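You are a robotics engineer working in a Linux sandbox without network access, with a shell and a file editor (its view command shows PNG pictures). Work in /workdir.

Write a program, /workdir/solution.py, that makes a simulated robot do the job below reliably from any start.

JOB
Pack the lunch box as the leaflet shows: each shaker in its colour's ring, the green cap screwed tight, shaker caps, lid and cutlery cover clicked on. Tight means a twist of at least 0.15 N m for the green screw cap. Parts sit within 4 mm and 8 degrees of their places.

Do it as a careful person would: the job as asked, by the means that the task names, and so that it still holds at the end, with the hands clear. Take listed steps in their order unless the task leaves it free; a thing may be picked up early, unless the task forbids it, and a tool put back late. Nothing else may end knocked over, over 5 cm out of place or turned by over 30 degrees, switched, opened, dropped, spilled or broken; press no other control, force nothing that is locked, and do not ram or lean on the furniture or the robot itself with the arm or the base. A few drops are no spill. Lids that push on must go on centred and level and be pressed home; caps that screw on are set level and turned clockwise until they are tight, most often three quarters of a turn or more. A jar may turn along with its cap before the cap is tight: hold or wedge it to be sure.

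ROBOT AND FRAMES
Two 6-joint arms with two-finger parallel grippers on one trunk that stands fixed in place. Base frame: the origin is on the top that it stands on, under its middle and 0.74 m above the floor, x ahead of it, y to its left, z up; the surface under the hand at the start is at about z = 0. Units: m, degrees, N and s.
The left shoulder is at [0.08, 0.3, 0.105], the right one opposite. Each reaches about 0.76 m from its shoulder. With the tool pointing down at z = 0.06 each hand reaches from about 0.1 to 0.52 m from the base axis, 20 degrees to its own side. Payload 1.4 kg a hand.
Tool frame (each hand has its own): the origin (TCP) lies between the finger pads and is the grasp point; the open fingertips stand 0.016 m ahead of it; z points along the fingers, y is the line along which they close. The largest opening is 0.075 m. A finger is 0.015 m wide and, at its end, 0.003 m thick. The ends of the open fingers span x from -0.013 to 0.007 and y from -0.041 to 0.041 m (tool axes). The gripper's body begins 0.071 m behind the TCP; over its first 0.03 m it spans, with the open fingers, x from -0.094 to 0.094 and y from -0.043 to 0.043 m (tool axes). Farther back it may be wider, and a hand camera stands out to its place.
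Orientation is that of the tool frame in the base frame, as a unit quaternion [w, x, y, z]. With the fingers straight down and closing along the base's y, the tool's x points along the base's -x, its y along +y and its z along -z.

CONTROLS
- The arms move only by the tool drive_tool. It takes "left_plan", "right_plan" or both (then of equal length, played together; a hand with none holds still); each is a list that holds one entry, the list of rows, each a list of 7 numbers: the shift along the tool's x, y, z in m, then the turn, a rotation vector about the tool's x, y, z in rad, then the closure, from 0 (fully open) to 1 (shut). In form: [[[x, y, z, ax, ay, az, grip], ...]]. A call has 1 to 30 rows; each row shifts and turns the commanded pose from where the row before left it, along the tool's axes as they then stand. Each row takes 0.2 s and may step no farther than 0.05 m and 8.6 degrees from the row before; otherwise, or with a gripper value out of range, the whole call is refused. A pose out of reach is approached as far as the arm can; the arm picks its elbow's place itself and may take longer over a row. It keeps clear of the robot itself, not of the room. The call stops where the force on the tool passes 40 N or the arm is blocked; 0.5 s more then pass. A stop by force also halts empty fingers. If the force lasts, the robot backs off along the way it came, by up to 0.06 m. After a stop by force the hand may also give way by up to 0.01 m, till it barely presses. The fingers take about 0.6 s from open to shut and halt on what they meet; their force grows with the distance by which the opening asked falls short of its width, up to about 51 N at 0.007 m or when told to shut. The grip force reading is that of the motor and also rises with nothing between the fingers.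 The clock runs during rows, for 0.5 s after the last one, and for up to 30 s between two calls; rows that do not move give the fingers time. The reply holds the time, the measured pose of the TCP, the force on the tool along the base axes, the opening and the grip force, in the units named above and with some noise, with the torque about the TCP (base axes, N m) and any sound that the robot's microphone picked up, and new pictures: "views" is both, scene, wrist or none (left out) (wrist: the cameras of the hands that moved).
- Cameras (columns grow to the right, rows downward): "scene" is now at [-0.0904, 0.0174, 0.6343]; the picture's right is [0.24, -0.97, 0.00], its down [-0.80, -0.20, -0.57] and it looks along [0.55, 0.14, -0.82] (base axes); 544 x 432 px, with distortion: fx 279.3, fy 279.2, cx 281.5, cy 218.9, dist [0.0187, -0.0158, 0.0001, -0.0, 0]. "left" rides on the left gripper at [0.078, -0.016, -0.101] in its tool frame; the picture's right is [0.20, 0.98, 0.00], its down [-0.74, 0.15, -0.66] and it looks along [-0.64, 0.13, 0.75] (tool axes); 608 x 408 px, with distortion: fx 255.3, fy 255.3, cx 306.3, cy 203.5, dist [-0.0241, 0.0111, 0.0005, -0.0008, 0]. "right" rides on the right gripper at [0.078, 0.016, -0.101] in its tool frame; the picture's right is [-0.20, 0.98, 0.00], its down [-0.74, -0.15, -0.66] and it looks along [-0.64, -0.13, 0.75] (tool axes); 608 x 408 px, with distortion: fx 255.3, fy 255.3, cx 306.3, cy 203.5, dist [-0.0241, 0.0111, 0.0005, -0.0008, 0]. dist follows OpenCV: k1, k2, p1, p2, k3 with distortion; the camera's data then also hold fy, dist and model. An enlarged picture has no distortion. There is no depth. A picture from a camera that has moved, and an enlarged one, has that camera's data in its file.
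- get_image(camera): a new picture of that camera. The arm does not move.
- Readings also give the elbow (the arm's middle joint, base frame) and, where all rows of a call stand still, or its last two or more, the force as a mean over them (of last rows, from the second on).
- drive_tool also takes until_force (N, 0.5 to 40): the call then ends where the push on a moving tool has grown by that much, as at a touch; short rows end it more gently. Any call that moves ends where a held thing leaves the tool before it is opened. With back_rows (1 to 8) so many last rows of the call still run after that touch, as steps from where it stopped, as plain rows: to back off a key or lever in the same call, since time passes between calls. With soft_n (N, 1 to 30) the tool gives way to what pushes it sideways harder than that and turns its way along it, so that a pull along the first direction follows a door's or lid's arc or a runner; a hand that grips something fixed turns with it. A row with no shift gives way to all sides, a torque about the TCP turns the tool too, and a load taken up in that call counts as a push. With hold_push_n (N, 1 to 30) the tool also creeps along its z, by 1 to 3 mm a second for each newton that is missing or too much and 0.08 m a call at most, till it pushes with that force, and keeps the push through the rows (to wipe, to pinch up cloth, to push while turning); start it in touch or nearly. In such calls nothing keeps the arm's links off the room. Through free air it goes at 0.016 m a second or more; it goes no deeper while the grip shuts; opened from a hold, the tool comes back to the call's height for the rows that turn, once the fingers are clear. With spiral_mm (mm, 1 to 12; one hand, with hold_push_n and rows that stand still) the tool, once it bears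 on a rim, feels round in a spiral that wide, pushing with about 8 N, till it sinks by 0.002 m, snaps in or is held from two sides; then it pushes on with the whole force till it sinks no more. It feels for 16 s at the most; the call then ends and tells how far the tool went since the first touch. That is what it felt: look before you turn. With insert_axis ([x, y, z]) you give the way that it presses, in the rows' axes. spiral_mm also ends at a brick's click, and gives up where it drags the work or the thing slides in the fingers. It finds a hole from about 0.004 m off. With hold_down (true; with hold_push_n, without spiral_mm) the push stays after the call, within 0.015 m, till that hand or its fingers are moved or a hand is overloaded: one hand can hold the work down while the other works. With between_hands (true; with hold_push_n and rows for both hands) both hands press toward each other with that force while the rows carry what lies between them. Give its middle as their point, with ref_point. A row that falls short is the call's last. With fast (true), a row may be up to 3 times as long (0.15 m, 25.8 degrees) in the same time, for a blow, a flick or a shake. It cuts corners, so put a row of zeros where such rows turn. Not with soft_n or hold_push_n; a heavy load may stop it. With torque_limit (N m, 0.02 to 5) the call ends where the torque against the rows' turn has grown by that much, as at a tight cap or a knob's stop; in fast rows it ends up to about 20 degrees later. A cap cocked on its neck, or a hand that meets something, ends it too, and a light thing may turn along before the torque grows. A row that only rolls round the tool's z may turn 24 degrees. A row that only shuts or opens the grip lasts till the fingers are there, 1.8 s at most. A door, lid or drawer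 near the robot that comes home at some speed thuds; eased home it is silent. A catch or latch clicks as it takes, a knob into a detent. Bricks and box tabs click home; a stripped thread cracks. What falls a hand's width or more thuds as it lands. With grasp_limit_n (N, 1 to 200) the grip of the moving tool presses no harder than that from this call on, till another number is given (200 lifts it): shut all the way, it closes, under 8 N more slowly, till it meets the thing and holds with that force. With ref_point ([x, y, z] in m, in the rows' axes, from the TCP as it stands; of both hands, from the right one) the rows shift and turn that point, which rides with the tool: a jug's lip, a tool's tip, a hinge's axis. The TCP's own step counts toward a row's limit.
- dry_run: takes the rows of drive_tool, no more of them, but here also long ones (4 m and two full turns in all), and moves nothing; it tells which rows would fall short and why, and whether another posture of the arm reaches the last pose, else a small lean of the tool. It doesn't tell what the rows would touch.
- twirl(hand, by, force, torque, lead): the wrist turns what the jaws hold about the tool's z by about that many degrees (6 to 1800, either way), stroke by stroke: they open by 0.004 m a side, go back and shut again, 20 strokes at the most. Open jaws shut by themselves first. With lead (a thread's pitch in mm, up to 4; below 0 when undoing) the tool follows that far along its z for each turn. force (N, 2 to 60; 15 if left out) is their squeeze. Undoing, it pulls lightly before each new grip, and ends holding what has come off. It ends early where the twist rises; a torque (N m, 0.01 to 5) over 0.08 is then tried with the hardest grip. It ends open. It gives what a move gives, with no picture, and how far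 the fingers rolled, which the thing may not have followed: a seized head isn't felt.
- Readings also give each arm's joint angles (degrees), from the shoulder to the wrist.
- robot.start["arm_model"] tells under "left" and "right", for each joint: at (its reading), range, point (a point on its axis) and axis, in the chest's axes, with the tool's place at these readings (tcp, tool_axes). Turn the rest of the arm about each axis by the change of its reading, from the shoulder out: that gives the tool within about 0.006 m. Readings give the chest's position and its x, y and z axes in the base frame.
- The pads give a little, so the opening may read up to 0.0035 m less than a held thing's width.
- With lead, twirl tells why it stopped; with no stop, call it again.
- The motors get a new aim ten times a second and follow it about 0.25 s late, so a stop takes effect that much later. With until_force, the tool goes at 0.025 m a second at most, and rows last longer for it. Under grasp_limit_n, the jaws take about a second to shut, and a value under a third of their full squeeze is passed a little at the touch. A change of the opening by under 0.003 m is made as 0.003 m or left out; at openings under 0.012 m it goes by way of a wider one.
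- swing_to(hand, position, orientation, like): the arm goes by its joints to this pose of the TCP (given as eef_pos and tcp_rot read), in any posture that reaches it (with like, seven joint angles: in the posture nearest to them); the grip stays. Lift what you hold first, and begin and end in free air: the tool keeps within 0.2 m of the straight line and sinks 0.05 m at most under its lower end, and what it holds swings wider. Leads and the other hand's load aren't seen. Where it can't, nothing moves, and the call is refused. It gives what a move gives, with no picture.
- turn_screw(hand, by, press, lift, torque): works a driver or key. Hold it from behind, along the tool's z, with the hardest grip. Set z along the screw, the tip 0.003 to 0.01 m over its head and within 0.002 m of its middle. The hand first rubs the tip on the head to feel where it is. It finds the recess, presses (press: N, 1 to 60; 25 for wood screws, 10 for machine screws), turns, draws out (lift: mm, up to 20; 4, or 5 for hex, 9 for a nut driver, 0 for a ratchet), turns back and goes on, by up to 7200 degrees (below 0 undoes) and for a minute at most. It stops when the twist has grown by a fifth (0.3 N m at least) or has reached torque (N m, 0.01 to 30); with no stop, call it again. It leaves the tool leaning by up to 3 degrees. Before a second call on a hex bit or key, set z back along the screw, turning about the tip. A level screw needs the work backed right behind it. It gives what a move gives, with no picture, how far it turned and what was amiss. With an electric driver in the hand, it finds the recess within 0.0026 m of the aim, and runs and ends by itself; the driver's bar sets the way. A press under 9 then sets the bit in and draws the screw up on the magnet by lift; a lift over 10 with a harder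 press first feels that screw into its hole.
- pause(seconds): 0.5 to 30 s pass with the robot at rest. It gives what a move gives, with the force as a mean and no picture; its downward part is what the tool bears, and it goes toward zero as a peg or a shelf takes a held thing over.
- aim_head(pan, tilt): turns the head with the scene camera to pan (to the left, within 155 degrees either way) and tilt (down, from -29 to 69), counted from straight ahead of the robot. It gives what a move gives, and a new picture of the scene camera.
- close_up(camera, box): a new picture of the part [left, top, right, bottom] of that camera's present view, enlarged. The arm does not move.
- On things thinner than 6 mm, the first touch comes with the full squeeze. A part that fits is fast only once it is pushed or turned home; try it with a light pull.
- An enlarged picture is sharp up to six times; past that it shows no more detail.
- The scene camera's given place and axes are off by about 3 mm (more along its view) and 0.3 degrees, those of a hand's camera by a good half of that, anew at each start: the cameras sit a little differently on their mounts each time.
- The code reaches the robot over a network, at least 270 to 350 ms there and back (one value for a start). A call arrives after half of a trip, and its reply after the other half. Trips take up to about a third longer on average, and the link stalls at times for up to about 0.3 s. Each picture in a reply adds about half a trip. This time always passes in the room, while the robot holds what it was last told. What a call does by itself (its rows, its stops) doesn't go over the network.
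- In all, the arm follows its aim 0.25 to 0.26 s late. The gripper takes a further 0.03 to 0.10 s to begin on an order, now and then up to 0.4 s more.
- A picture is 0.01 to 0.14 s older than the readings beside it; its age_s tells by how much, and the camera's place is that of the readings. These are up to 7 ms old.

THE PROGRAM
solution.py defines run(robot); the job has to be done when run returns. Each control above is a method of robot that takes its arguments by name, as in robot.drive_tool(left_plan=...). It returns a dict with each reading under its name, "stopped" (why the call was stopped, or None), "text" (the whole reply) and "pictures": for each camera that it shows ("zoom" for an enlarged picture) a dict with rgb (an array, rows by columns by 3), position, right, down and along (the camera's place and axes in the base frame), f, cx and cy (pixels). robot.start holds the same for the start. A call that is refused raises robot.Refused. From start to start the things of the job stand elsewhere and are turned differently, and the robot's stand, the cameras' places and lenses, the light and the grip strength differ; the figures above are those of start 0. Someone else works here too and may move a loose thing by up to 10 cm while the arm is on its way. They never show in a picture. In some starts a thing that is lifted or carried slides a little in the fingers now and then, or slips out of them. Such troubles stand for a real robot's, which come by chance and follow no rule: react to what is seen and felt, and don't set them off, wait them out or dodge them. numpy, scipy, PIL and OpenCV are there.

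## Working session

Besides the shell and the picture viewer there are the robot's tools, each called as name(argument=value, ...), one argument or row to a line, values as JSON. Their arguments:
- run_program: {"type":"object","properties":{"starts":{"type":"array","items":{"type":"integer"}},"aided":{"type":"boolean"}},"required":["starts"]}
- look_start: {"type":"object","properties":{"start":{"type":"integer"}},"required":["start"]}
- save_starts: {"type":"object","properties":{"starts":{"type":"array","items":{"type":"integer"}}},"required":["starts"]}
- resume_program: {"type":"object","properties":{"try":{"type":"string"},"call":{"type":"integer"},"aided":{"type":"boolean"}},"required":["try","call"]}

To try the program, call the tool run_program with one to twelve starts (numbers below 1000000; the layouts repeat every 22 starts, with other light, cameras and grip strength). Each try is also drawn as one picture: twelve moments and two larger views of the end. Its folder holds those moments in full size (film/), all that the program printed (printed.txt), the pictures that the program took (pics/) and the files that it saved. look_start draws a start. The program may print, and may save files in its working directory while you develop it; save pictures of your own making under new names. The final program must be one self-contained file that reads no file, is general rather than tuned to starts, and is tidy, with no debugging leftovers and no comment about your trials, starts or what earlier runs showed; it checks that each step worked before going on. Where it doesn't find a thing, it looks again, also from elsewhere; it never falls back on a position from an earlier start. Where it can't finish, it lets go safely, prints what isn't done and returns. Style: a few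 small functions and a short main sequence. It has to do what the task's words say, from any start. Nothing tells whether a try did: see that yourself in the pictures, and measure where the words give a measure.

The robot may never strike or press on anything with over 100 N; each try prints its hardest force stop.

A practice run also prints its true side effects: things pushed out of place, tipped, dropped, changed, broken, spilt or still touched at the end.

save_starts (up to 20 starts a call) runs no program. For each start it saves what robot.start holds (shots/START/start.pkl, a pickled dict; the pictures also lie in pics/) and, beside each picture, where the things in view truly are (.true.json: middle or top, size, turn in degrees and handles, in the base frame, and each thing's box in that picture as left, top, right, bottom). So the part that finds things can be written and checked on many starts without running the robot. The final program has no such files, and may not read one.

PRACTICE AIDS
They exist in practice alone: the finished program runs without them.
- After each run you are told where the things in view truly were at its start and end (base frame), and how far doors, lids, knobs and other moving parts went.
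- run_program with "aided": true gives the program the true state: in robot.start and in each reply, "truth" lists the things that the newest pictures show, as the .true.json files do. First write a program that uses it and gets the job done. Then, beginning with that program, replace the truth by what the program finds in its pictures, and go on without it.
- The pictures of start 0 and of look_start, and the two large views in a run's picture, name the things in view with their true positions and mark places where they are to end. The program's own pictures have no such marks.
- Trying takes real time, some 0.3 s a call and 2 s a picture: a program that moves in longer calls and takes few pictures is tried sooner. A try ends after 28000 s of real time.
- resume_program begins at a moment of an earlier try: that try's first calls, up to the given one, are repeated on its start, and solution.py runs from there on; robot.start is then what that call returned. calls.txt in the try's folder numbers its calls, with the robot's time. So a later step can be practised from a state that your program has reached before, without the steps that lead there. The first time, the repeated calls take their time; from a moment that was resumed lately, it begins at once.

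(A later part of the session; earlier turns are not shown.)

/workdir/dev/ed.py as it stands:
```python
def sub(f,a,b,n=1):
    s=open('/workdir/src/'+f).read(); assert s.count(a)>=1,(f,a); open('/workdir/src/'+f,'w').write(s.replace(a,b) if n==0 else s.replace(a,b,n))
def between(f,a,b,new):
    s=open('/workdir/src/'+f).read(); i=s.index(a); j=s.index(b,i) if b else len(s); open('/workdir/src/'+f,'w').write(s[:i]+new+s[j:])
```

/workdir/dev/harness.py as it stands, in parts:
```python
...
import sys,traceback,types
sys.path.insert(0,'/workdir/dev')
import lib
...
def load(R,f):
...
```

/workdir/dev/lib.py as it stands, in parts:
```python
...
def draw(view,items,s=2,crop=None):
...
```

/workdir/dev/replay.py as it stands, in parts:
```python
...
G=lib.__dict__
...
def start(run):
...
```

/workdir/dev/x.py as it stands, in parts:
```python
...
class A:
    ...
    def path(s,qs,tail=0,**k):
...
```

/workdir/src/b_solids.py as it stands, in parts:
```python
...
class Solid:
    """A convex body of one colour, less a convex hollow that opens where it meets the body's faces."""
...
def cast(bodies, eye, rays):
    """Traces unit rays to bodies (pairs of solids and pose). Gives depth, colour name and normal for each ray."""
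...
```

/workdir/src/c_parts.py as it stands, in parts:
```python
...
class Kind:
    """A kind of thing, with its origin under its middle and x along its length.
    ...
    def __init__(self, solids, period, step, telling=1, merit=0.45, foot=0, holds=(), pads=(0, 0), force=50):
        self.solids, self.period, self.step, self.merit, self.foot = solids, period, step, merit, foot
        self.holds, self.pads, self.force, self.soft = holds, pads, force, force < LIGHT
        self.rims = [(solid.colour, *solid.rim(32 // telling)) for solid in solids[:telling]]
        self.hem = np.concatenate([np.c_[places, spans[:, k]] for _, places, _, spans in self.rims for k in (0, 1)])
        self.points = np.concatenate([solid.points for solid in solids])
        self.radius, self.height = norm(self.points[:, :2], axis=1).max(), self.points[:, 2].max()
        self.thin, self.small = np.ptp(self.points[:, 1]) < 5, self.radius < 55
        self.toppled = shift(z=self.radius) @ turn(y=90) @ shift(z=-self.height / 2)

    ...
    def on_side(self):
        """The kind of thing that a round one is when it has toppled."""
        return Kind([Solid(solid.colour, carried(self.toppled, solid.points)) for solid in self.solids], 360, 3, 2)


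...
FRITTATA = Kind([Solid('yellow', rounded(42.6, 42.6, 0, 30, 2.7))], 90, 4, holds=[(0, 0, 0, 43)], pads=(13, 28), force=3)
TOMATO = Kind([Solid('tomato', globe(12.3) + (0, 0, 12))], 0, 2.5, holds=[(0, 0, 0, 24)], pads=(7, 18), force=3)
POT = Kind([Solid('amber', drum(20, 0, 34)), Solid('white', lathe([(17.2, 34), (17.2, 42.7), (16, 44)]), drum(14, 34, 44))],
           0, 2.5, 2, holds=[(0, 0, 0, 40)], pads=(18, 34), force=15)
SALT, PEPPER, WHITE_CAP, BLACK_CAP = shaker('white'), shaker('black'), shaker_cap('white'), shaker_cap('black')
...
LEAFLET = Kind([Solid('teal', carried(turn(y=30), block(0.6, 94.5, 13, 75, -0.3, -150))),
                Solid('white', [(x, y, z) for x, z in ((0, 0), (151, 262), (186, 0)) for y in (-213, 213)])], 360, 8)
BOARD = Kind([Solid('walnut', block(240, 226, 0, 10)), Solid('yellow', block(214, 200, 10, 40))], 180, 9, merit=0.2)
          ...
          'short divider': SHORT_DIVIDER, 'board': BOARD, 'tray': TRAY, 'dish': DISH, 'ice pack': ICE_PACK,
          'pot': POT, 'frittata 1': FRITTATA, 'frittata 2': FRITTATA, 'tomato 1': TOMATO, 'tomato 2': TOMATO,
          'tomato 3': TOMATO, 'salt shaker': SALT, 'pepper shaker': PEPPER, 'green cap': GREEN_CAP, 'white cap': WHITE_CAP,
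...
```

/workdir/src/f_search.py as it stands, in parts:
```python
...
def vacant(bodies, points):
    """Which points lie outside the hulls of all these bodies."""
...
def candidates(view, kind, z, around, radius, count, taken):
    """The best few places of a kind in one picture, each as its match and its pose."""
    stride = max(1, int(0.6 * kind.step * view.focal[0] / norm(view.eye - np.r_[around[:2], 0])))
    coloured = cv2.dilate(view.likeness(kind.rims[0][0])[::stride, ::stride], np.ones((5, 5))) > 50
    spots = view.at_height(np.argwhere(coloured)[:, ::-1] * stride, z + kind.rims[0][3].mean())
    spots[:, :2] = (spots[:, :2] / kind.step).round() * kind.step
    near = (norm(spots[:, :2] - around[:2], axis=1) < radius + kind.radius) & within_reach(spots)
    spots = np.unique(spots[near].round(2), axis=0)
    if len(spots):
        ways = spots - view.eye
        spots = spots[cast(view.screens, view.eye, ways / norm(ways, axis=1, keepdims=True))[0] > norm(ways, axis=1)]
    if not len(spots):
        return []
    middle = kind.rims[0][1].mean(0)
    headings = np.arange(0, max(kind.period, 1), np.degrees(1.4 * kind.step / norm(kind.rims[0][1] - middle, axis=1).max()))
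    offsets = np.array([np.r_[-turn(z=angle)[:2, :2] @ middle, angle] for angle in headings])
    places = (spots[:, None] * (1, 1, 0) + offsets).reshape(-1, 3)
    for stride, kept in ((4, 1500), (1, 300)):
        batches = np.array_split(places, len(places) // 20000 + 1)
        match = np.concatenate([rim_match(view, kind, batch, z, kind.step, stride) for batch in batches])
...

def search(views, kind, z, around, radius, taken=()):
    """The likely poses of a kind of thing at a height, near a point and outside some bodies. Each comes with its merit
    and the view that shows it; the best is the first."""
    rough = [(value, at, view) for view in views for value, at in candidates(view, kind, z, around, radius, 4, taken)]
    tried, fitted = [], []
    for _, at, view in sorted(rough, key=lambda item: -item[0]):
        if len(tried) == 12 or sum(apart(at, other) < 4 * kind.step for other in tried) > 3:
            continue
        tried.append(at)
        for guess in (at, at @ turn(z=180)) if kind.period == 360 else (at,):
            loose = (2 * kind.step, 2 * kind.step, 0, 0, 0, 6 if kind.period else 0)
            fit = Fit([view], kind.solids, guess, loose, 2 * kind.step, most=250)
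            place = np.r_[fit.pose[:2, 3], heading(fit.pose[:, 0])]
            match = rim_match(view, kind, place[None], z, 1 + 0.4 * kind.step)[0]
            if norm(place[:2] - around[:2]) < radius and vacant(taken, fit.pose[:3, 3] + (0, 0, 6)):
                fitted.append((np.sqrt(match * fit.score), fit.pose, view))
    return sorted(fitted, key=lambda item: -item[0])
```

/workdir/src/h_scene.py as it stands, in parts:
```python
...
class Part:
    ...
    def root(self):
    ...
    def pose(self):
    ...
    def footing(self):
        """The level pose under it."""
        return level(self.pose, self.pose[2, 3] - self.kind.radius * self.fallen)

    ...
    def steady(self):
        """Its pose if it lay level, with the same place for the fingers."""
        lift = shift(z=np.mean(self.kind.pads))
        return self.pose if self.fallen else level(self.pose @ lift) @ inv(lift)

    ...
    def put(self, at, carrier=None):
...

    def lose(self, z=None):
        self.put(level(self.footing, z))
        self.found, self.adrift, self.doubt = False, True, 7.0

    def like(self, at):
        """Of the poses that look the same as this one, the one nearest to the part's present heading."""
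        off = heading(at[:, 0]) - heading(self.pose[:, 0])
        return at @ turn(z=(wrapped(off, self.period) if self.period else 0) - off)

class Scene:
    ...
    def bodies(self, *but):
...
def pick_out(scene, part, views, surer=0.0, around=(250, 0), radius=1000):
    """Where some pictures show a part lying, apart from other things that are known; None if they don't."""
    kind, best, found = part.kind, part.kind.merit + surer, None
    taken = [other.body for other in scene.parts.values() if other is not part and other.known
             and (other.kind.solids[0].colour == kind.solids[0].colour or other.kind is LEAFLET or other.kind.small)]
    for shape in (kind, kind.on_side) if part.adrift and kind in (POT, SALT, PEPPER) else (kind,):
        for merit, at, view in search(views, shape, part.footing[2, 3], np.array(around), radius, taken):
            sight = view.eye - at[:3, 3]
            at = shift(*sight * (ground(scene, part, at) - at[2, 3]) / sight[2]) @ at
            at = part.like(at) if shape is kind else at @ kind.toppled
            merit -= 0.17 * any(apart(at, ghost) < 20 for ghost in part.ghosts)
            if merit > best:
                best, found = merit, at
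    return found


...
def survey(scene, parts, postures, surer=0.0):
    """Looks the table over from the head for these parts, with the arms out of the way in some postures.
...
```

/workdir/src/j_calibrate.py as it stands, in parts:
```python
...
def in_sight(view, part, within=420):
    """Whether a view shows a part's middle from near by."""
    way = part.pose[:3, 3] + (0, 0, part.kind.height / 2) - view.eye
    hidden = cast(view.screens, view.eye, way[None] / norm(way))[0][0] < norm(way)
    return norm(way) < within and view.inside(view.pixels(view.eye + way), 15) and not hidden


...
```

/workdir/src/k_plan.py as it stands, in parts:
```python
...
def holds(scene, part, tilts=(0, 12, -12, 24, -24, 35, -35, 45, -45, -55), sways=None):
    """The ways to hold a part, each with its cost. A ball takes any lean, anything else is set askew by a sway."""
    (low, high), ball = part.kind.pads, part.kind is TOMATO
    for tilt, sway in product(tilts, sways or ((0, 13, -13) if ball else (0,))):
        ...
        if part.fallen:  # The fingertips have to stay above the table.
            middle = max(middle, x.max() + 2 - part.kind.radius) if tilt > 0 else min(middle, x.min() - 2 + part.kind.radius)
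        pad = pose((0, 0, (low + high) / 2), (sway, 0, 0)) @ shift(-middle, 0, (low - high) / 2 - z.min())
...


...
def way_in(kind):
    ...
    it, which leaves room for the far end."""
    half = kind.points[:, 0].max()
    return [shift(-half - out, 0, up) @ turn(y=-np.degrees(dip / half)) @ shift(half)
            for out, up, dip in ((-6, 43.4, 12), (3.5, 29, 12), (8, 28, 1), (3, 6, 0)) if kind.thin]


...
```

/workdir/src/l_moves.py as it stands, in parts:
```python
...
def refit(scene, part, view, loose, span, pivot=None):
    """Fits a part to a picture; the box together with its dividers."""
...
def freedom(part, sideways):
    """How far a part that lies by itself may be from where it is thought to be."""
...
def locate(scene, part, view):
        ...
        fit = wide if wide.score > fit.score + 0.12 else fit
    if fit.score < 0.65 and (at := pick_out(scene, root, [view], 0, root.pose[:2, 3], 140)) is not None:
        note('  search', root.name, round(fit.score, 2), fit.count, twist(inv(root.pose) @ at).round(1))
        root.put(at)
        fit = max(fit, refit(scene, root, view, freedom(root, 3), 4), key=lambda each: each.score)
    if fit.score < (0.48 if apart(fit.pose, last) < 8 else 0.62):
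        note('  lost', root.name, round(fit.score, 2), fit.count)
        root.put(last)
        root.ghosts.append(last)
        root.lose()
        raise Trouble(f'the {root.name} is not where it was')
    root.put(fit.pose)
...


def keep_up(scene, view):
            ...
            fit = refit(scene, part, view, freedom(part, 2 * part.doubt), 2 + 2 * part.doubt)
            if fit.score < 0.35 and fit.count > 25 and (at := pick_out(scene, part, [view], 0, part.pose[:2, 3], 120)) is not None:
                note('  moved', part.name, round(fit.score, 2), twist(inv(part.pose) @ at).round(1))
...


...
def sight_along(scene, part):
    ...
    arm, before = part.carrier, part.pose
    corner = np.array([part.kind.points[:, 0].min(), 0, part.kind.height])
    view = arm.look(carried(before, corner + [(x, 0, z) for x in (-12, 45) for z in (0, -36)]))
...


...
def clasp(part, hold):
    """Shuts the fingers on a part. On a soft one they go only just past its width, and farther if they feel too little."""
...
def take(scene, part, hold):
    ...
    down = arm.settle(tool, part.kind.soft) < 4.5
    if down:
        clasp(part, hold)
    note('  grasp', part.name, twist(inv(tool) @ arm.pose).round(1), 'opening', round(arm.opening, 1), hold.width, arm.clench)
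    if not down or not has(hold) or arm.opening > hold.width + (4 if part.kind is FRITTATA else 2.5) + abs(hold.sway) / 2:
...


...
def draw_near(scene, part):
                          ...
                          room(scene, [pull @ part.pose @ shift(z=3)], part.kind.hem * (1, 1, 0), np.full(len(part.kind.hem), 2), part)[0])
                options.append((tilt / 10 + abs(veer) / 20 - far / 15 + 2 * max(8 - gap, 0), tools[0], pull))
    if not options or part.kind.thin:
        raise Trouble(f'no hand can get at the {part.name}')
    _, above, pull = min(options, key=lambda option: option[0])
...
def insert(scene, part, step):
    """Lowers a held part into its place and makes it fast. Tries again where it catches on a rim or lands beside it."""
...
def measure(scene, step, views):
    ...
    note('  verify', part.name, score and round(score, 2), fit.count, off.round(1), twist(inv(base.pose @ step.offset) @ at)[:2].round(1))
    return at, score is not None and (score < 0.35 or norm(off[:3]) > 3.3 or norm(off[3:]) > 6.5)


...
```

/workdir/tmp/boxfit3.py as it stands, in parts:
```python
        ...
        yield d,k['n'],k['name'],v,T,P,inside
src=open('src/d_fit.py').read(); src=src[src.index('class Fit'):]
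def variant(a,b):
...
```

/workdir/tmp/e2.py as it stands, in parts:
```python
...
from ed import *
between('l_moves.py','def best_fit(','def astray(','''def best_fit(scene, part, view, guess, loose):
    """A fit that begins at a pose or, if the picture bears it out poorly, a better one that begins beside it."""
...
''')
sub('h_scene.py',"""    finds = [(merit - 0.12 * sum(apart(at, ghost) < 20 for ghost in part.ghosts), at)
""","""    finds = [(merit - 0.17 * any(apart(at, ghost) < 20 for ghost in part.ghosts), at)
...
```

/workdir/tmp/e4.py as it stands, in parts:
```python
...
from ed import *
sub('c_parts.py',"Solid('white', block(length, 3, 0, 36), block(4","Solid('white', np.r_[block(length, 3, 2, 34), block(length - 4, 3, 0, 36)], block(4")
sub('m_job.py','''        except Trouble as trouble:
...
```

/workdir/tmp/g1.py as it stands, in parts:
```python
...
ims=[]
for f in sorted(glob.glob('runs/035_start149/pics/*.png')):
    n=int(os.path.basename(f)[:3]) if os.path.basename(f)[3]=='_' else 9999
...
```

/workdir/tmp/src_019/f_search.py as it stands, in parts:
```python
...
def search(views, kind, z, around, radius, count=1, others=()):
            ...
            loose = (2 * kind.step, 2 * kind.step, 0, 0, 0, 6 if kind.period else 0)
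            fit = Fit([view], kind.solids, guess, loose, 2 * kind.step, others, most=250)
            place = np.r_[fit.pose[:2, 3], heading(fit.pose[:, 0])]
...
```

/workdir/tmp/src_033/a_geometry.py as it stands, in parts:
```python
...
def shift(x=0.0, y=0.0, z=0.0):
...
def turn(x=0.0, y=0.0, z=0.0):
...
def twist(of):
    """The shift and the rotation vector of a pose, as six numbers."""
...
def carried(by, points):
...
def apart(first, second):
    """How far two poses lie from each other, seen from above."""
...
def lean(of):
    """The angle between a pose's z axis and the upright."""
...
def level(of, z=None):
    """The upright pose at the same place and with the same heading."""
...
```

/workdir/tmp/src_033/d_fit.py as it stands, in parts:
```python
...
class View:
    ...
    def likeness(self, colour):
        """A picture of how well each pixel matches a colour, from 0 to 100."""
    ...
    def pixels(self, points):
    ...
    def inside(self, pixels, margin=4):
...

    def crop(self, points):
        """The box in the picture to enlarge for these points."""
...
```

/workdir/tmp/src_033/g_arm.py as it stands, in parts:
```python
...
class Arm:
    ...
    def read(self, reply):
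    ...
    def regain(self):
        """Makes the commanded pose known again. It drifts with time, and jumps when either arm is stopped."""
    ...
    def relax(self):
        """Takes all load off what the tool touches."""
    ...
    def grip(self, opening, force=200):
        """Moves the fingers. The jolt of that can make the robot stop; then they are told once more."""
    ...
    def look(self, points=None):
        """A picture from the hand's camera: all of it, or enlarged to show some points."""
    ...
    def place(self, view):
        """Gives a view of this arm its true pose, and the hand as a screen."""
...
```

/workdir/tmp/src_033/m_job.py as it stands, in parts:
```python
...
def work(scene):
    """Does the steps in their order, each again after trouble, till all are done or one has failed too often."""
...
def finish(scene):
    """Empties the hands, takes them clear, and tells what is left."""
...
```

View /workdir/tmp/a.png

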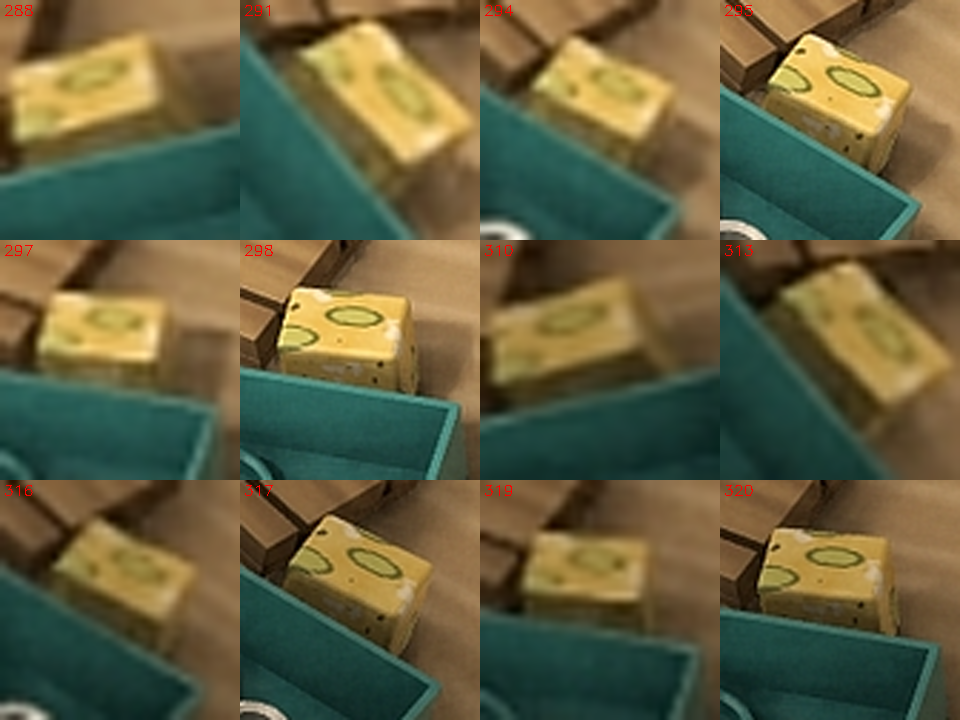

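```bash
cd /workdir; rm -rf tmp/src_035; cp -r src tmp/src_035; cat > tmp/e1.py <<'E'
import sys; sys.path.insert(0,'dev')
from ed import *
sub('c_parts.py',"""        self.radius, self.height = norm(self.points[:, :2], axis=1).max(), self.points[:, 2].max()
""","""        self.radius, (self.half, _, self.height) = norm(self.points[:, :2], axis=1).max(), self.points.max(0)
""")
sub('c_parts.py',"self.toppled = shift(z=self.radius)","self.toppled = shift(z=self.half)")
sub('c_parts.py','''        """The kind of thing that a round one is when it has toppled."""
        return Kind([Solid(solid.colour, carried(self.toppled, solid.points)) for solid in self.solids], 360, 3, 2)''',
'''        """The kind of thing that this one is when it has toppled."""
        return Kind([Solid(solid.colour, carried(self.toppled, solid.points)) for solid in self.solids], 360, 3, len(self.solids))''')
sub('c_parts.py',"pads=(7, 18), force=3","pads=(8.5, 18), force=3")
sub('h_scene.py',"self.pose[2, 3] - self.kind.radius * self.fallen","self.pose[2, 3] - self.kind.half * self.fallen")
sub('h_scene.py','''        """Its pose if it lay level, with the same place for the fingers."""''','''        """Its pose to plan a grip for: level unless it clearly leans, with the same place for the fingers."""''')
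sub('h_scene.py',"return self.pose if self.fallen else level(self.pose @ lift)","return self.pose if lean(self.pose) > 6 else level(self.pose @ lift)")
sub('h_scene.py',"other.kind is LEAFLET or other.kind.small","other.kind in (LEAFLET, BOARD) or other.kind.small")
sub('h_scene.py',"kind in (POT, SALT, PEPPER) else","kind in (POT, SALT, PEPPER, FRITTATA) else")
sub('h_scene.py','''    def lose(self, z=None):
        self.put(level(self.footing, z))
        self.found, self.adrift, self.doubt = False, True, 7.0
''','''    def lose(self, z=None):
        self.put(level(self.footing, z))
        self.found, self.adrift, self.doubt = False, True, 7.0

    def disbelieve(self):
        self.ghosts.append(self.pose)
        self.lose()
''')
sub('k_plan.py',"max(middle, x.max() + 2 - part.kind.radius) if tilt > 0 else min(middle, x.min() - 2 + part.kind.radius)","max(middle, x.max() + 2 - part.kind.half) if tilt > 0 else min(middle, x.min() - 2 + part.kind.half)")
sub('k_plan.py',"""    half = kind.points[:, 0].max()
    return [shift(-half - out, 0, up) @ turn(y=-np.degrees(dip / half)) @ shift(half)""","""    return [shift(-kind.half - out, 0, up) @ turn(y=-np.degrees(dip / kind.half)) @ shift(kind.half)""")
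sub('l_moves.py',"corner = np.array([part.kind.points[:, 0].min(), 0, part.kind.height])","corner = np.array([-part.kind.half, 0, part.kind.height])")
sub('l_moves.py',"    if fit.score < 0.65 and (at := pick_out(scene, root","    if fit.score < (0.85 if root.adrift else 0.65) and (at := pick_out(scene, root")
sub('l_moves.py',"    if fit.score < (0.48 if apart(fit.pose, last) < 8 else 0.62):","    if fit.score < (0.48 if apart(fit.pose, last) < 8 else 0.62) or fit.count < 25:")
sub('l_moves.py',"""        root.ghosts.append(last)
        root.lose()
""","""        root.disbelieve()
""")
sub('l_moves.py',"(at := pick_out(scene, part, [view], 0, part.pose[:2, 3], 120))","(at := pick_out(scene, part, [view], 0.15, part.pose[:2, 3], 120))")
sub('l_moves.py',"""    if down:
        clasp(part, hold)""","""    if down:
        arm.relax()
        clasp(part, hold)""")
sub('l_moves.py',"""                options.append((tilt / 10 + abs(veer) / 20 - far / 15 + 2 * max(8 - gap, 0), tools[0], pull))
    if not options or part.kind.thin:
        raise""","""                options += [(tilt / 10 + abs(veer) / 20 - far / 15 + 2 * max(8 - gap, 0), tools[0], pull)] * bool(gap > 1)
    if not options or part.kind.thin or part.kind.height > part.kind.radius:
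        part.disbelieve()
        raise""")
sub('l_moves.py',"norm(off[:3]) > 3.3","norm(off[:3]) > 3.1")
E
python3 tmp/e1.py; cat > tmp/g2.py <<'E'
import sys; sys.path.insert(0,'dev')
from replay import *
from harness import load
run='runs/035_start149'
R,sc0=start(run); sc=load(None,run+'/ck_frittata_1.pkl'); sc.robot=R
for a in sc.arms: a.robot=R
R.k=[i for i,c in enumerate(R.calls) if c[0]>235][0]; print(R.calls[R.k][:2])
p=sc['frittata 2']; p.put(shift(380,230,0)); p.lose(0)
_s=G['search']
def search(views,kind,*a):
    f=_s(views,kind,*a); print(len(views),kind is FRITTATA,[(round(m,2),*twist(at)[[0,1,5]].round()) for m,at,_ in f[:4]]); return f
G['search']=search
t=time.time(); survey(sc,[p],[PARKED,TUCKED],.15); print(time.time()-t,p.known,p.pose, sc['board'].pose)
for a in sc.arms:
  for k in range(10):
    if R.calls[R.k][2].get('camera')==a.hand: print(a.hand,R.calls[R.k][0]); v=a.look(); pick_out(sc,p,[v],.15,v.eye[:2],400)
E
python3 tmp/g2.py; rm -rf fits log.txt
```

```text
(243, 'aim_head')
24 True [(np.float64(0.37), np.float64(403.0), np.float64(250.0), np.float64(20.0)), (np.float64(0.35), np.float64(406.0), np.float64(255.0), np.float64(12.0)), (np.float64(0.35), np.float64(404.0), np.float64(254.0), np.float64(10.0)), (np.float64(0.33), np.float64(405.0), np.float64(254.0), np.float64(13.0))]
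24 False [(np.float64(0.4), np.float64(401.0), np.float64(252.0), np.float64(12.0)), (np.float64(0.38), np.float64(401.0), np.float64(252.0), np.float64(-169.0)), (np.float64(0.37), np.float64(397.0), np.float64(249.0), np.float64(-158.0)), (np.float64(0.36), np.float64(398.0), np.float64(249.0), np.float64(22.0))]
24 True [(np.float64(0.37), np.float64(403.0), np.float64(250.0), np.float64(20.0)), (np.float64(0.35), np.float64(406.0), np.float64(255.0), np.float64(12.0)), (np.float64(0.35), np.float64(766.0), np.float64(-444.0), np.float64(57.0)), (np.float64(0.35), np.float64(404.0), np.float64(254.0), np.float64(10.0))]
24 False [(np.float64(0.39), np.float64(745.0), np.float64(-417.0), np.float64(-113.0)), (np.float64(0.38), np.float64(581.0), np.float64(-460.0), np.float64(-23.0)), (np.float64(0.38), np.float64(578.0), np.float64(-460.0), np.float64(157.0)), (np.float64(0.37), np.float64(397.0), np.float64(249.0), np.float64(-158.0))]
1.997462511062622 False [[  1.   0.   0. 380.]
 [  0.   1.   0. 230.]
 [  0.   0.   1.   0.]
 [  0.   0.   0.   1.]] [[   1.     -0.01    0.    341.34]
 [   0.01    1.     -0.   -247.53]
 [   0.      0.      1.     -0.  ]
 [   0.      0.      0.      1.  ]]
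left 285
1 True []
1 False []
left 287
1 True []
1 False []
left 289
1 True []
1 False []
left 291
1 True [(np.float64(0.32), np.float64(405.0), np.float64(247.0), np.float64(16.0)), (np.float64(0.28), np.float64(432.0), np.float64(246.0), np.float64(78.0)), (np.float64(0.23), np.float64(429.0), np.float64(226.0), np.float64(91.0))]
1 False [(np.float64(0.46), np.float64(402.0), np.float64(252.0), np.float64(6.0)), (np.float64(0.46), np.float64(402.0), np.float64(252.0), np.float64(-174.0)), (np.float64(0.3), np.float64(425.0), np.float64(248.0), np.float64(-15.0)), (np.float64(0.28), np.float64(425.0), np.float64(248.0), np.float64(167.0))]
left 293
1 True []
1 False [(np.float64(0.17), np.float64(434.0), np.float64(60.0), np.float64(-50.0)), (np.float64(0.16), np.float64(434.0), np.float64(61.0), np.float64(125.0))]
left 295
1 True [(np.float64(0.3), np.float64(405.0), np.float64(249.0), np.float64(80.0)), (np.float64(0.28), np.float64(424.0), np.float64(246.0), np.float64(80.0)), (np.float64(0.2), np.float64(422.0), np.float64(223.0), np.float64(7.0)), (np.float64(0.19), np.float64(385.0), np.float64(247.0), np.float64(77.0))]
1 False [(np.float64(0.49), np.float64(400.0), np.float64(252.0), np.float64(7.0)), (np.float64(0.49), np.float64(400.0), np.float64(252.0), np.float64(-173.0)), (np.float64(0.27), np.float64(412.0), np.float64(257.0), np.float64(-31.0)), (np.float64(0.25), np.float64(412.0), np.float64(257.0), np.float64(149.0))]
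left 297
1 True [(np.float64(0.18), np.float64(365.0), np.float64(-123.0), np.float64(19.0))]
1 False [(np.float64(0.24), np.float64(389.0), np.float64(-125.0), np.float64(-87.0)), (np.float64(0.23), np.float64(389.0), np.float64(-125.0), np.float64(92.0)), (np.float64(0.17), np.float64(364.0), np.float64(-120.0), np.float64(-77.0)), (np.float64(0.17), np.float64(364.0), np.float64(-121.0), np.float64(104.0))]
left 299
1 True []
1 False [(np.float64(0.3), np.float64(265.0), np.float64(-366.0), np.float64(116.0)), (np.float64(0.29), np.float64(265.0), np.float64(-366.0), np.float64(-65.0))]
left 302
1 True []
1 False []
left 305
1 True []
1 False []
right 311
1 True [(np.float64(0.5), np.float64(401.0), np.float64(274.0), np.float64(2.0)), (np.float64(0.42), np.float64(400.0), np.float64(244.0), np.float64(84.0)), (np.float64(0.24), np.float64(425.0), np.float64(241.0), np.float64(85.0))]
1 False [(np.float64(0.46), np.float64(398.0), np.float64(233.0), np.float64(1.0)), (np.float64(0.45), np.float64(398.0), np.float64(231.0), np.float64(180.0)), (np.float64(0.38), np.float64(398.0), np.float64(202.0), np.float64(174.0)), (np.float64(0.38), np.float64(398.0), np.float64(203.0), np.float64(173.0))]
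right 313
1 True [(np.float64(0.28), np.float64(393.0), np.float64(252.0), np.float64(17.0)), (np.float64(0.27), np.float64(396.0), np.float64(234.0), np.float64(6.0))]
1 False [(np.float64(0.41), np.float64(411.0), np.float64(203.0), np.float64(-168.0)), (np.float64(0.41), np.float64(411.0), np.float64(203.0), np.float64(13.0)), (np.float64(0.41), np.float64(404.0), np.float64(231.0), np.float64(-168.0)), (np.float64(0.4), np.float64(408.0), np.float64(216.0), np.float64(14.0))]
right 315
1 True []
1 False []
right 317
1 True [(np.float64(0.34), np.float64(397.0), np.float64(251.0), np.float64(23.0)), (np.float64(0.26), np.float64(422.0), np.float64(261.0), np.float64(11.0)), (np.float64(0.21), np.float64(416.0), np.float64(280.0), np.float64(66.0))]
1 False [(np.float64(0.5), np.float64(400.0), np.float64(251.0), np.float64(-176.0)), (np.float64(0.5), np.float64(400.0), np.float64(251.0), np.float64(4.0)), (np.float64(0.25), np.float64(416.0), np.float64(256.0), np.float64(9.0)), (np.float64(0.25), np.float64(417.0), np.float64(256.0), np.float64(-170.0))]
right 319
1 True [(np.float64(0.26), np.float64(259.0), np.float64(362.0), np.float64(89.0)), (np.float64(0.24), np.float64(424.0), np.float64(325.0), np.float64(68.0)), (np.float64(0.21), np.float64(404.0), np.float64(262.0), np.float64(60.0))]
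1 False [(np.float64(0.29), np.float64(401.0), np.float64(252.0), np.float64(-32.0)), (np.float64(0.29), np.float64(401.0), np.float64(252.0), np.float64(149.0)), (np.float64(0.19), np.float64(423.0), np.float64(303.0), np.float64(147.0)), (np.float64(0.19), np.float64(434.0), np.float64(321.0), np.float64(-25.0))]
right 321
1 True []
1 False [(np.float64(0.32), np.float64(398.0), np.float64(229.0), np.float64(-30.0)), (np.float64(0.28), np.float64(389.0), np.float64(212.0), np.float64(148.0)), (np.float64(0.25), np.float64(389.0), np.float64(212.0), np.float64(-31.0))]
right 323
1 True []
1 False [(np.float64(0.25), np.float64(397.0), np.float64(237.0), np.float64(125.0)), (np.float64(0.16), np.float64(397.0), np.float64(238.0), np.float64(-58.0))]
right 325
1 True [(np.float64(0.3), np.float64(424.0), np.float64(266.0), np.float64(44.0))]
1 False []
right 327
1 True [(np.float64(0.34), np.float64(257.0), np.float64(359.0), np.float64(78.0)), (np.float64(0.34), np.float64(448.0), np.float64(277.0), np.float64(29.0)), (np.float64(0.21), np.float64(453.0), np.float64(307.0), np.float64(16.0)), (np.float64(0.18), np.float64(266.0), np.float64(418.0), np.float64(78.0))]
1 False [(np.float64(0.32), np.float64(258.0), np.float64(364.0), np.float64(180.0)), (np.float64(0.32), np.float64(457.0), np.float64(275.0), np.float64(118.0)), (np.float64(0.31), np.float64(457.0), np.float64(275.0), np.float64(-62.0)), (np.float64(0.29), np.float64(258.0), np.float64(363.0), np.float64(-0.0))]
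right 329
1 True []
1 False []
```

```bash
cd /workdir; cat > tmp/e2.py <<'E'
import sys; sys.path.insert(0,'dev')
from ed import *
sub('d_fit.py','''    def crop(self, points):''','''    def hidden(self, points, bodies):
        ways = np.reshape(points, (-1, 3)) - self.eye
        return cast(bodies, self.eye, ways / norm(ways, axis=1, keepdims=True))[0] < norm(ways, axis=1)

    def crop(self, points):''')
sub('f_search.py','''    if len(spots):
        ways = spots - view.eye
        spots = spots[cast(view.screens, view.eye, ways / norm(ways, axis=1, keepdims=True))[0] > norm(ways, axis=1)]
''','''    spots = spots[~view.hidden(spots, view.screens)]
''')
sub('f_search.py','''def search(views, kind, z, around, radius, taken=()):
    """The likely poses of a kind of thing at a height, near a point and outside some bodies. Each comes with its merit
    and the view that shows it; the best is the first."""''','''def search(views, kind, z, around, radius, taken=(), others=()):
    """The likely poses of a kind of thing at a height, near a point, outside the bodies `taken` and maybe partly behind
    the `others`. Each comes with its merit and the view that shows it; the best is the first."""''')
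sub('f_search.py',"loose, 2 * kind.step, most=250)","loose, 2 * kind.step, others, most=250)")
sub('f_search.py',"""1 + 0.4 * kind.step)[0]
""","""1 + 0.4 * kind.step)[0]
            match += 0.5 * min(view.hidden(carried(shift(z=2) @ fit.pose, kind.hem), others).mean(), 0.5)
""")
sub('h_scene.py',"np.array(around), radius, taken):","np.array(around), radius, taken, scene.bodies(part) * part.adrift):")
sub('j_calibrate.py','''    way = part.pose[:3, 3] + (0, 0, part.kind.height / 2) - view.eye
    hidden = cast(view.screens, view.eye, way[None] / norm(way))[0][0] < norm(way)
    return norm(way) < within and view.inside(view.pixels(view.eye + way), 15) and not hidden''','''    middle = part.pose[:3, 3] + (0, 0, part.kind.height / 2)
    return norm(middle - view.eye) < within and view.inside(view.pixels(middle), 15) and not view.hidden(middle, view.screens)[0]''')
E
python3 tmp/e2.py; sed -i "s/\[(round(m,2),\*twist(at)\[\[0,1,5\]\].round()) for m,at,_ in f\[:4\]\]/' '.join('%.2f(%d %d %d)'%(m,*twist(at)[[0,1,5]]) for m,at,_ in f[:4])/" tmp/g2.py; python3 tmp/g2.py | grep -v "e $" | paste -sd' ' | sed 's/ left/\nleft/g; s/ right/\nright/g; s/ 24 /\n24 /g' | grep "("; rm -rf fits log.txt
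```

```text
(243, 'aim_head')
24 True 0.56(402 250 21) 0.55(404 254 9) 0.53(405 254 11) 0.53(406 255 11)
24 False 0.58(401 252 7) 0.57(401 252 -172) 0.57(397 249 -156) 0.56(397 249 23)
24 True 0.56(402 250 21) 0.55(404 254 9) 0.53(405 254 11) 0.53(406 255 11)
24 False 0.57(397 249 -156) 0.56(397 249 23) 0.54(397 249 22) 0.50(397 249 -153) 2.17000412940979 False [[  1.   0.   0. 380.]  [  0.   1.   0. 230.]  [  0.   0.   1.   0.]  [  0.   0.   0.   1.]] [[   1.     -0.01    0.    341.34]  [   0.01    1.     -0.   -247.53]  [   0.      0.      1.     -0.  ]  [   0.      0.      0.      1.  ]]
left 291 1 True 0.52(402 248 11) 0.37(252 419 2) 0.28(431 245 78) 0.23(428 225 91) 1 False 0.58(402 251 5) 0.58(402 251 -174) 0.40(437 330 -102) 0.39(437 330 76)
left 293 1 False 0.23(433 62 -55) 0.22(432 62 125)
left 295 1 True 0.32(403 247 85) 0.28(423 245 79) 0.26(385 246 77) 0.20(422 222 7) 1 False 0.49(400 252 7) 0.49(400 252 -172) 0.27(412 256 -30) 0.25(412 256 149)
left 297 1 True 0.17(367 -124 21) 1 False 0.19(389 -124 -85) 0.19(389 -123 94) 0.14(364 -119 -76) 0.14(364 -120 103)
left 299 1 True 0.48(268 -367 28)
right 311 1 True 0.56(400 274 1) 0.49(400 244 83) 0.25(424 240 85) 1 False 0.47(398 232 0) 0.44(398 231 179) 0.39(397 201 -6) 0.39(397 202 -6)
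right 313 1 True 0.33(394 248 12) 0.32(395 234 4) 1 False 0.44(411 202 -168) 0.43(411 202 12) 0.40(404 231 -168) 0.40(407 216 13)
right 317 1 True 0.51(396 251 20) 0.29(422 260 10) 0.23(416 279 67) 1 False 0.57(398 250 6) 0.55(398 250 -173) 0.26(421 268 101) 0.25(416 255 9)
right 319 1 True 0.55(258 363 87) 0.53(401 262 51) 0.35(417 316 59) 1 False 0.67(263 359 -179) 0.41(422 307 137) 0.38(420 304 -40) 0.36(401 251 140)
right 321 1 False 0.42(388 211 147) 0.39(398 228 -30) 0.36(388 211 -31)
right 323 1 False 0.52(396 237 -58) 0.50(397 235 127)
right 327 1 True 0.45(443 274 27) 0.37(447 310 11) 0.00(264 424 77) 1 False 0.68(257 363 -178) 0.67(257 363 1) 0.60(257 346 -8) 0.55(257 345 171)
```

```bash
cd /workdir; cat > tmp/e3.py <<'E'
import sys; sys.path.insert(0,'dev')
from ed import *
sub('f_search.py',"""            match += 0.5 * min(view.hidden(carried(shift(z=2) @ fit.pose, kind.hem), others).mean(), 0.5)
            if norm(place[:2] - around[:2]) < radius and vacant(taken, fit.pose[:3, 3] + (0, 0, 6)):""","""            match += 0.5 * min(view.hidden(carried(fit.pose, kind.hem + (0, 0, 2)), others).mean(), 0.5)
            if norm(place[:2] - around[:2]) < radius and vacant(taken, carried(fit.pose, 0.6 * kind.hem + (0, 0, 6))).all():""")
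E
python3 tmp/e3.py; cat >> tmp/g2.py <<'E'
    else: continue
    if R.n in(291,295,317,311):
        at=pose((401,251,0),(0,0,6))@FRITTATA.toppled; p.put(at); f=refit(sc,p,v,freedom(p,5),8); print('fit',R.n,round(f.score,2),f.count,f.pose[:3,3]); 
        im=draw(v,[(FRITTATA.solids,f.pose)],4,60); v.rgb=np.uint8(np.dstack([v.likeness('yellow')*2.5]*3)); im2=draw(v,[(FRITTATA.solids,f.pose)],4,60); IM=globals().setdefault('IM',[]); IM.append(np.vstack([cv2.resize(i,(280,280)) for i in(im,im2)])); p.lose(0)
cv2.imwrite('tmp/a.png',np.hstack(IM)[:,:,::-1]); print(sc['frittata 1'].pose[:3,3])
E
python3 tmp/g2.py | grep -v "e $" | paste -sd' ' | sed 's/ left/\nleft/g; s/ right/\nright/g; s/ 24 /\n24 /g' | grep "(\|\[" | cut -c1-230; rm -rf fits log.txt
```

```text
(243, 'aim_head')
24 True 0.56(402 250 21) 0.55(404 254 9) 0.53(405 254 11) 0.53(406 255 11)
24 False 0.58(401 252 7) 0.57(401 252 -172) 0.57(397 249 -156) 0.56(397 249 23)
24 True 0.56(402 250 21) 0.55(404 254 9) 0.53(405 254 11) 0.53(406 255 11)
24 False 0.57(397 249 -156) 0.56(397 249 23) 0.54(397 249 22) 0.50(397 249 -153) 2.2203402519226074 False [[  1.   0.   0. 380.]  [  0.   1.   0. 230.]  [  0.   0.   1.   0.]  [  0.   0.   0.   1.]] [[   1.     -0.01    0.    341.
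left 291 1 True 0.52(402 248 11) 0.28(431 245 78) 0.23(428 225 91) 1 False 0.58(402 251 5) 0.58(402 251 -174) 0.40(437 330 -102) 0.39(437 330 76) fit 291 0.71 71 [386.93 250.26  21.93]
left 295 1 True 0.32(403 247 85) 0.28(423 245 79) 0.26(385 246 77) 0.20(422 222 7) 1 False 0.49(400 252 7) 0.49(400 252 -172) 0.27(412 256 -30) 0.25(412 256 149) fit 295 0.62 59 [384.34 250.63  22.7 ]
right 311 1 True 0.56(400 274 1) 0.49(400 244 83) 0.25(424 240 85) 1 False 0.47(398 232 0) 0.44(398 231 179) 0.39(397 201 -6) 0.39(397 202 -6) fit 311 0.79 26 [384.64 245.27  19.99]
right 313 1 True 0.33(394 248 12) 0.32(395 234 4) 1 False 0.44(411 202 -168) 0.43(411 202 12) 0.40(404 231 -168) 0.40(407 216 13)
right 317 1 True 0.51(396 251 20) 0.29(422 260 10) 0.23(416 279 67) 1 False 0.57(398 250 6) 0.55(398 250 -173) 0.26(421 268 101) 0.25(416 255 9) fit 317 0.73 61 [385.1  249.59  18.84]
right 319 1 True 0.53(401 262 51) 0.35(417 316 59) 1 False 0.41(422 307 137) 0.38(420 304 -40) 0.36(401 251 140) 0.35(402 252 -38)
right 321 1 False 0.42(388 211 147) 0.39(398 228 -30) 0.36(388 211 -31)
right 323 1 False 0.52(396 237 -58) 0.50(397 235 127)
right 327 1 True 0.45(443 274 27) 0.37(447 310 11) 1 False 0.60(257 346 -8) 0.55(257 345 171) 0.37(461 277 119) 0.35(465 280 -61)
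right 329 [257.56 392.15   3.22]
```

View /workdir/tmp/a.png

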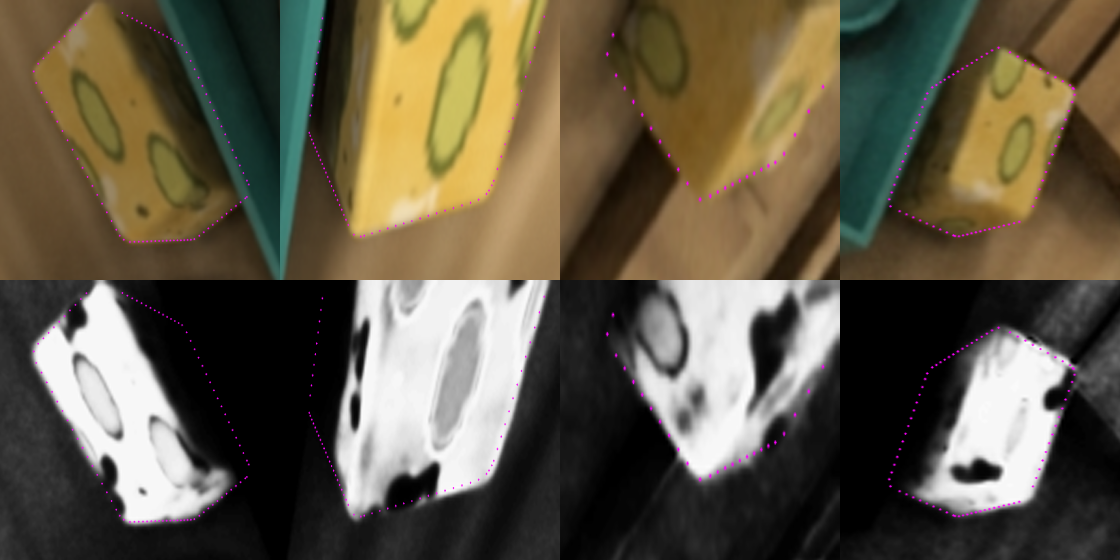

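```bash
cd /workdir; sed -n 232,238p runs/035_start149/calls.txt | cut -c1-150; cat > solution.py <<'E'
import sys; sys.path.insert(0,'/workdir/dev')
from harness import *
@main
def run(R):
    scene=load(R,'/workdir/runs/035_start149/ck_frittata_1.pkl')
    for a in scene.arms: a.read(R.start); a.goal=a.joints; a.aim=None
    a=scene.arms[0]; a.regain(); a.grip(WIDEST)
    p=scene['frittata 2']; p.put(a.pose); p.lose(0)
    scene.done|={s.part for s in STEPS[6:]}
    R.cap=R.n+450
    work(scene); finish(scene)
E
```

```text
232 546.9 s drive_tool
233 549.1 s drive_tool
234 552.3 s drive_tool
235 553.3 s swing_to
236 554.3 s swing_to
237 555.7 s drive_tool
238 557.7 s drive_tool
```

resume_program(
  try="035_start149",
  call=235,
  aided=true,
)

```text
start 149: the program ran to its end; ended at 1081 s after 246 calls; force stops 0; side effects: none; picture: runs/036_start149/film.png
truly, at the start (base frame, m): lunch box middle [0.301, 0.306, 0.021], turned -88.0 degrees; long divider middle [0.479, 0.322, 0.024], turned -102.0 degrees; short divider middle [0.436, 0.331, 0.024], turned -102.0 degrees; ice pack middle [0.136, 0.162, 0.018], turned 180.0 degrees; frittata square middle [0.431, 0.159, 0.019], turned 36.0 degrees; frittata square middle [0.567, 0.01, 0.015], turned 27.0 degrees; orange tomato middle [0.454, 0.053, 0.012], turned -82.0 degrees; orange tomato middle [0.414, -0.036, 0.012], turned 23.0 degrees; orange tomato middle [0.298, -0.058, 0.012], turned -88.0 degrees; dressing pot middle [0.281, 0.114, 0.022], turned -131.0 degrees; salt shaker middle [0.133, -0.076, 0.022], turned -55.0 degrees; pepper shaker middle [0.27, 0.009, 0.022], turned -27.0 degrees; travel fork middle [0.427, 0.54, 0.016], turned -92.0 degrees; travel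 spoon middle [0.479, 0.538, 0.016], turned -92.0 degrees; white shaker cap middle [0.63, 0.024, 0.006], turned -155.0 degrees; black shaker cap middle [0.202, 0.014, 0.006], turned 26.0 degrees
truly, at the end (base frame, m): lunch box middle [0.3, 0.308, 0.021], turned -88.0 degrees; long divider middle [0.3, 0.308, 0.022], turned 92.0 degrees; short divider middle [0.3, 0.308, 0.022], turned -178.0 degrees; ice pack middle [0.335, 0.365, 0.022], turned -88.0 degrees; frittata square middle [0.264, 0.337, 0.019], turned -87.0 degrees; frittata square middle [0.26, 0.388, 0.019], turned 93.0 degrees; orange tomato middle [0.454, 0.053, 0.012], turned -82.0 degrees; orange tomato middle [0.414, -0.036, 0.012], turned 23.0 degrees; orange tomato middle [0.268, 0.218, 0.016], turned 139.0 degrees; dressing pot middle [0.281, 0.114, 0.022], turned -131.0 degrees; salt shaker middle [0.133, -0.076, 0.022], turned -55.0 degrees; pepper shaker middle [0.27, 0.009, 0.022], turned -27.0 degrees; travel fork middle [0.427, 0.54, 0.016], turned -92.0 degrees; travel spoon middle [0.479, 0.538, 0.016], turned -92.0 degrees; green screw cap middle [0.154, 0.358, 0.008], turned -97.0 degrees; white shaker cap middle [0.63, 0.024, 0.006], turned -155.0 degrees
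calls 461 t 1080.9 cpu 15 MB 443
```

```bash
cd /workdir; sed 's/  */ /g' runs/036_start149/log.txt | cut -c1-150 | head -90
```

```text
--- frittata 2 # 219
 blur frittata 2 0.79
 wide frittata 2 0.61 0.62 [ 1. 1.7 2.9 -5.9 0.3 0. ]
 search frittata 2 0.61 110 [ 0. 1.6 2.4 -5.8 0. -0. ]
 locate frittata 2 0.63 112 [ 1.1 1.7 3. -6.1 0.3 -0. ]
 search frittata 2 0.79 433 [ -1.1 -20.1 7.6 -82.7 -0.2 -0.2]
 locate frittata 2 0.79 433 [-1.6 1.1 0.5 4.6 -1.2 -0. ]
 settle 0 1.1 [-0.2 -0.2 -0.2]
 clasp 0.7 41.8 5.1
 grasp frittata 2 [-0.1 0.2 -0.5 -0.1 0.3 0.1] opening 41.8 43 5.1
 in hand frittata 2 1.0 325 [-0.7 0.6 1.2 0.9 2.3 0.5]
 settle 0 0.5 [-0.2 1.5 -0.2]
plan frittata 2 37.2 ('left', -45.0) [240. 60. 30.] 15.1 3.9
 blur frittata 2 0.46
 locate frittata 2 0.82 138 [ 0.7 -1.3 2.4 0. 1.3 0. ]
 locate frittata 2 0.94 445 [-0. -0.4 -0.6 -0. -1.2 0. ]
 settle 0 1.0 [ 0. 0.4 -0.6]
 clasp 0.7 42.3 2.8
 grasp frittata 2 [-0.2 0.3 -1. 0.3 -0. -0.3] opening 42.3 43 2.8
 in hand frittata 2 0.91 204 [ 0.3 0.2 -0.2 -0.4 -0.4 0.4]
 settle 4 5.5 [ 4.7 0.5 -5.3]
plan frittata 2 3.9 ('left', 0.0) None 0.0 3.9
 blur frittata 2 0.59
 locate frittata 2 0.91 112 [-0.7 -0.1 0.9 1.9 -1. 0.4]
 locate frittata 2 0.92 445 [-0.1 -0.6 2.2 -0.9 -0.3 -0.4]
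 settle 0 1.4 [1.2 0. 0.1]
 clasp 0.7 42.1 4.8
 grasp frittata 2 [ 1.4 -0.2 -0.2 -0.2 -0. 0.2] opening 42.1 43 4.8
 blur box 1.13
 in hand frittata 2 0.99 295 [-0.2 0.3 0.5 1.1 -0.5 0.7]
 locate box 0.86 747 [0.7 0.3 0.6 0.1 0. 0. ]
 settle 0 2.3 [-0. -0.5 -0.6]
 down [ 0.1 -0.4 0.6 0.2 -0.2 0.1] [-0.1 0.4 0.6]
 astray 0.81 0.47 [-0.4 1. 0.2] [-0.9 0.1 0.2 0.1 -0.1 0.1]
 blur frittata 2 0.59
 locate box 0.84 808 [-0.2 0.1 -0.1 0.1 -0. -0. ]
 verify frittata 2 0.57 86 [ 0.1 -1.1 0.7 0. -0.3 1.2] [-0.1 1.1]
 TRUE [-30.2 -35. 4. 1. ] tilt 0 top 34
== checkpoint frittata 2 call 396 t 945.8 cpu 12
--- ice pack # 396
plan ice pack 3.8 ('left', 0.0) None 0.1 3.7
 blur ice pack 0.52
 locate ice pack 1.0 174 [-0.8 -2.1 0.5 -0. 0. -0. ]
 locate ice pack 1.0 400 [ 0.2 0.2 0.4 -0.2 0.2 -0.1]
 settle 0 1.2 [-0.1 -0. 0.4]
 grasp ice pack [ 0.6 -0. 0.4 0.1 -0.1 0.1] opening 45.9 46 21.8
 blur box 1.48
 in hand ice pack 0.97 346 [ 0.1 0.2 -0.4 0.5 1.3 -0.1]
 locate box 0.74 585 [-0.3 0.2 0.1 0.1 -0.1 -0. ]
 settle 0 2.6 [-0.5 0.6 -1.2]
 down [ 0.6 0.6 1.2 0. -0.1 -0.2] [-0.6 -0.6 1.2]
 astray 0.78 0.61 [-0.2 0.7 0.8] [-1.1 -0.4 0.4 0.2 -0.2 0.2]
 blur ice pack 0.54
 wide box 0.68 0.67 [-0.2 -0.3 0.2 0.1 -0. -0. ]
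 locate box 0.68 725 [-0.2 -0.3 0.2 0.1 -0. -0. ]
 verify ice pack 0.75 160 [-0. -0.6 0.6 0.5 -0.4 -0.4] [0. 0.6]
 TRUE [-55.7 37. 4. -0. ] tilt 0 top 40
== checkpoint ice pack call 428 t 1004.8 cpu 13
--- tomato 1 # 428
plan tomato 1 1.1 ('left', 0.0) None 0.0 1.0
 blur tomato 1 0.57
 locate tomato 1 1.0 55 [ 1.4 -1.1 4. -0. -0. 0. ]
 locate tomato 1 1.0 308 [-0.4 0.8 1.9 0. 0. -0. ]
 settle 0 0.6 [-0.6 1. 3. ]
 clasp 0.7 22.6 3.7
 grasp tomato 1 [ 0.3 0.8 2.7 -0.2 -0.1 -0.3] opening 22.6 24 3.7
 blur box 0.74
 in hand tomato 1 0.85 250 [ 1.1 0.7 0. -0. -0. -0. ]
 locate box 0.74 566 [ 1.2 0.3 -1. -0.1 -0.1 -0.1]
 settle 0 1.1 [0.1 0.3 0.3]
 down [-0.1 0.3 -0.3 -0. -0.1 0.2] [ 0.1 -0.3 -0.3]
 blur tomato 1 0.56
 locate box 0.74 585 [ 0.2 0.1 -0.1 -0.1 0. 0.1]
 verify tomato 1 0.98 40 [ 1.2 0.3 -1.3 -0. 0. -0. ] [-1.2 -0.3]
 TRUE [ 88.8 -35.1 3. -133. ] tilt 2 top 29
== checkpoint tomato 1 call 459 t 1072.2 cpu 15
The lunch box is packed.
```

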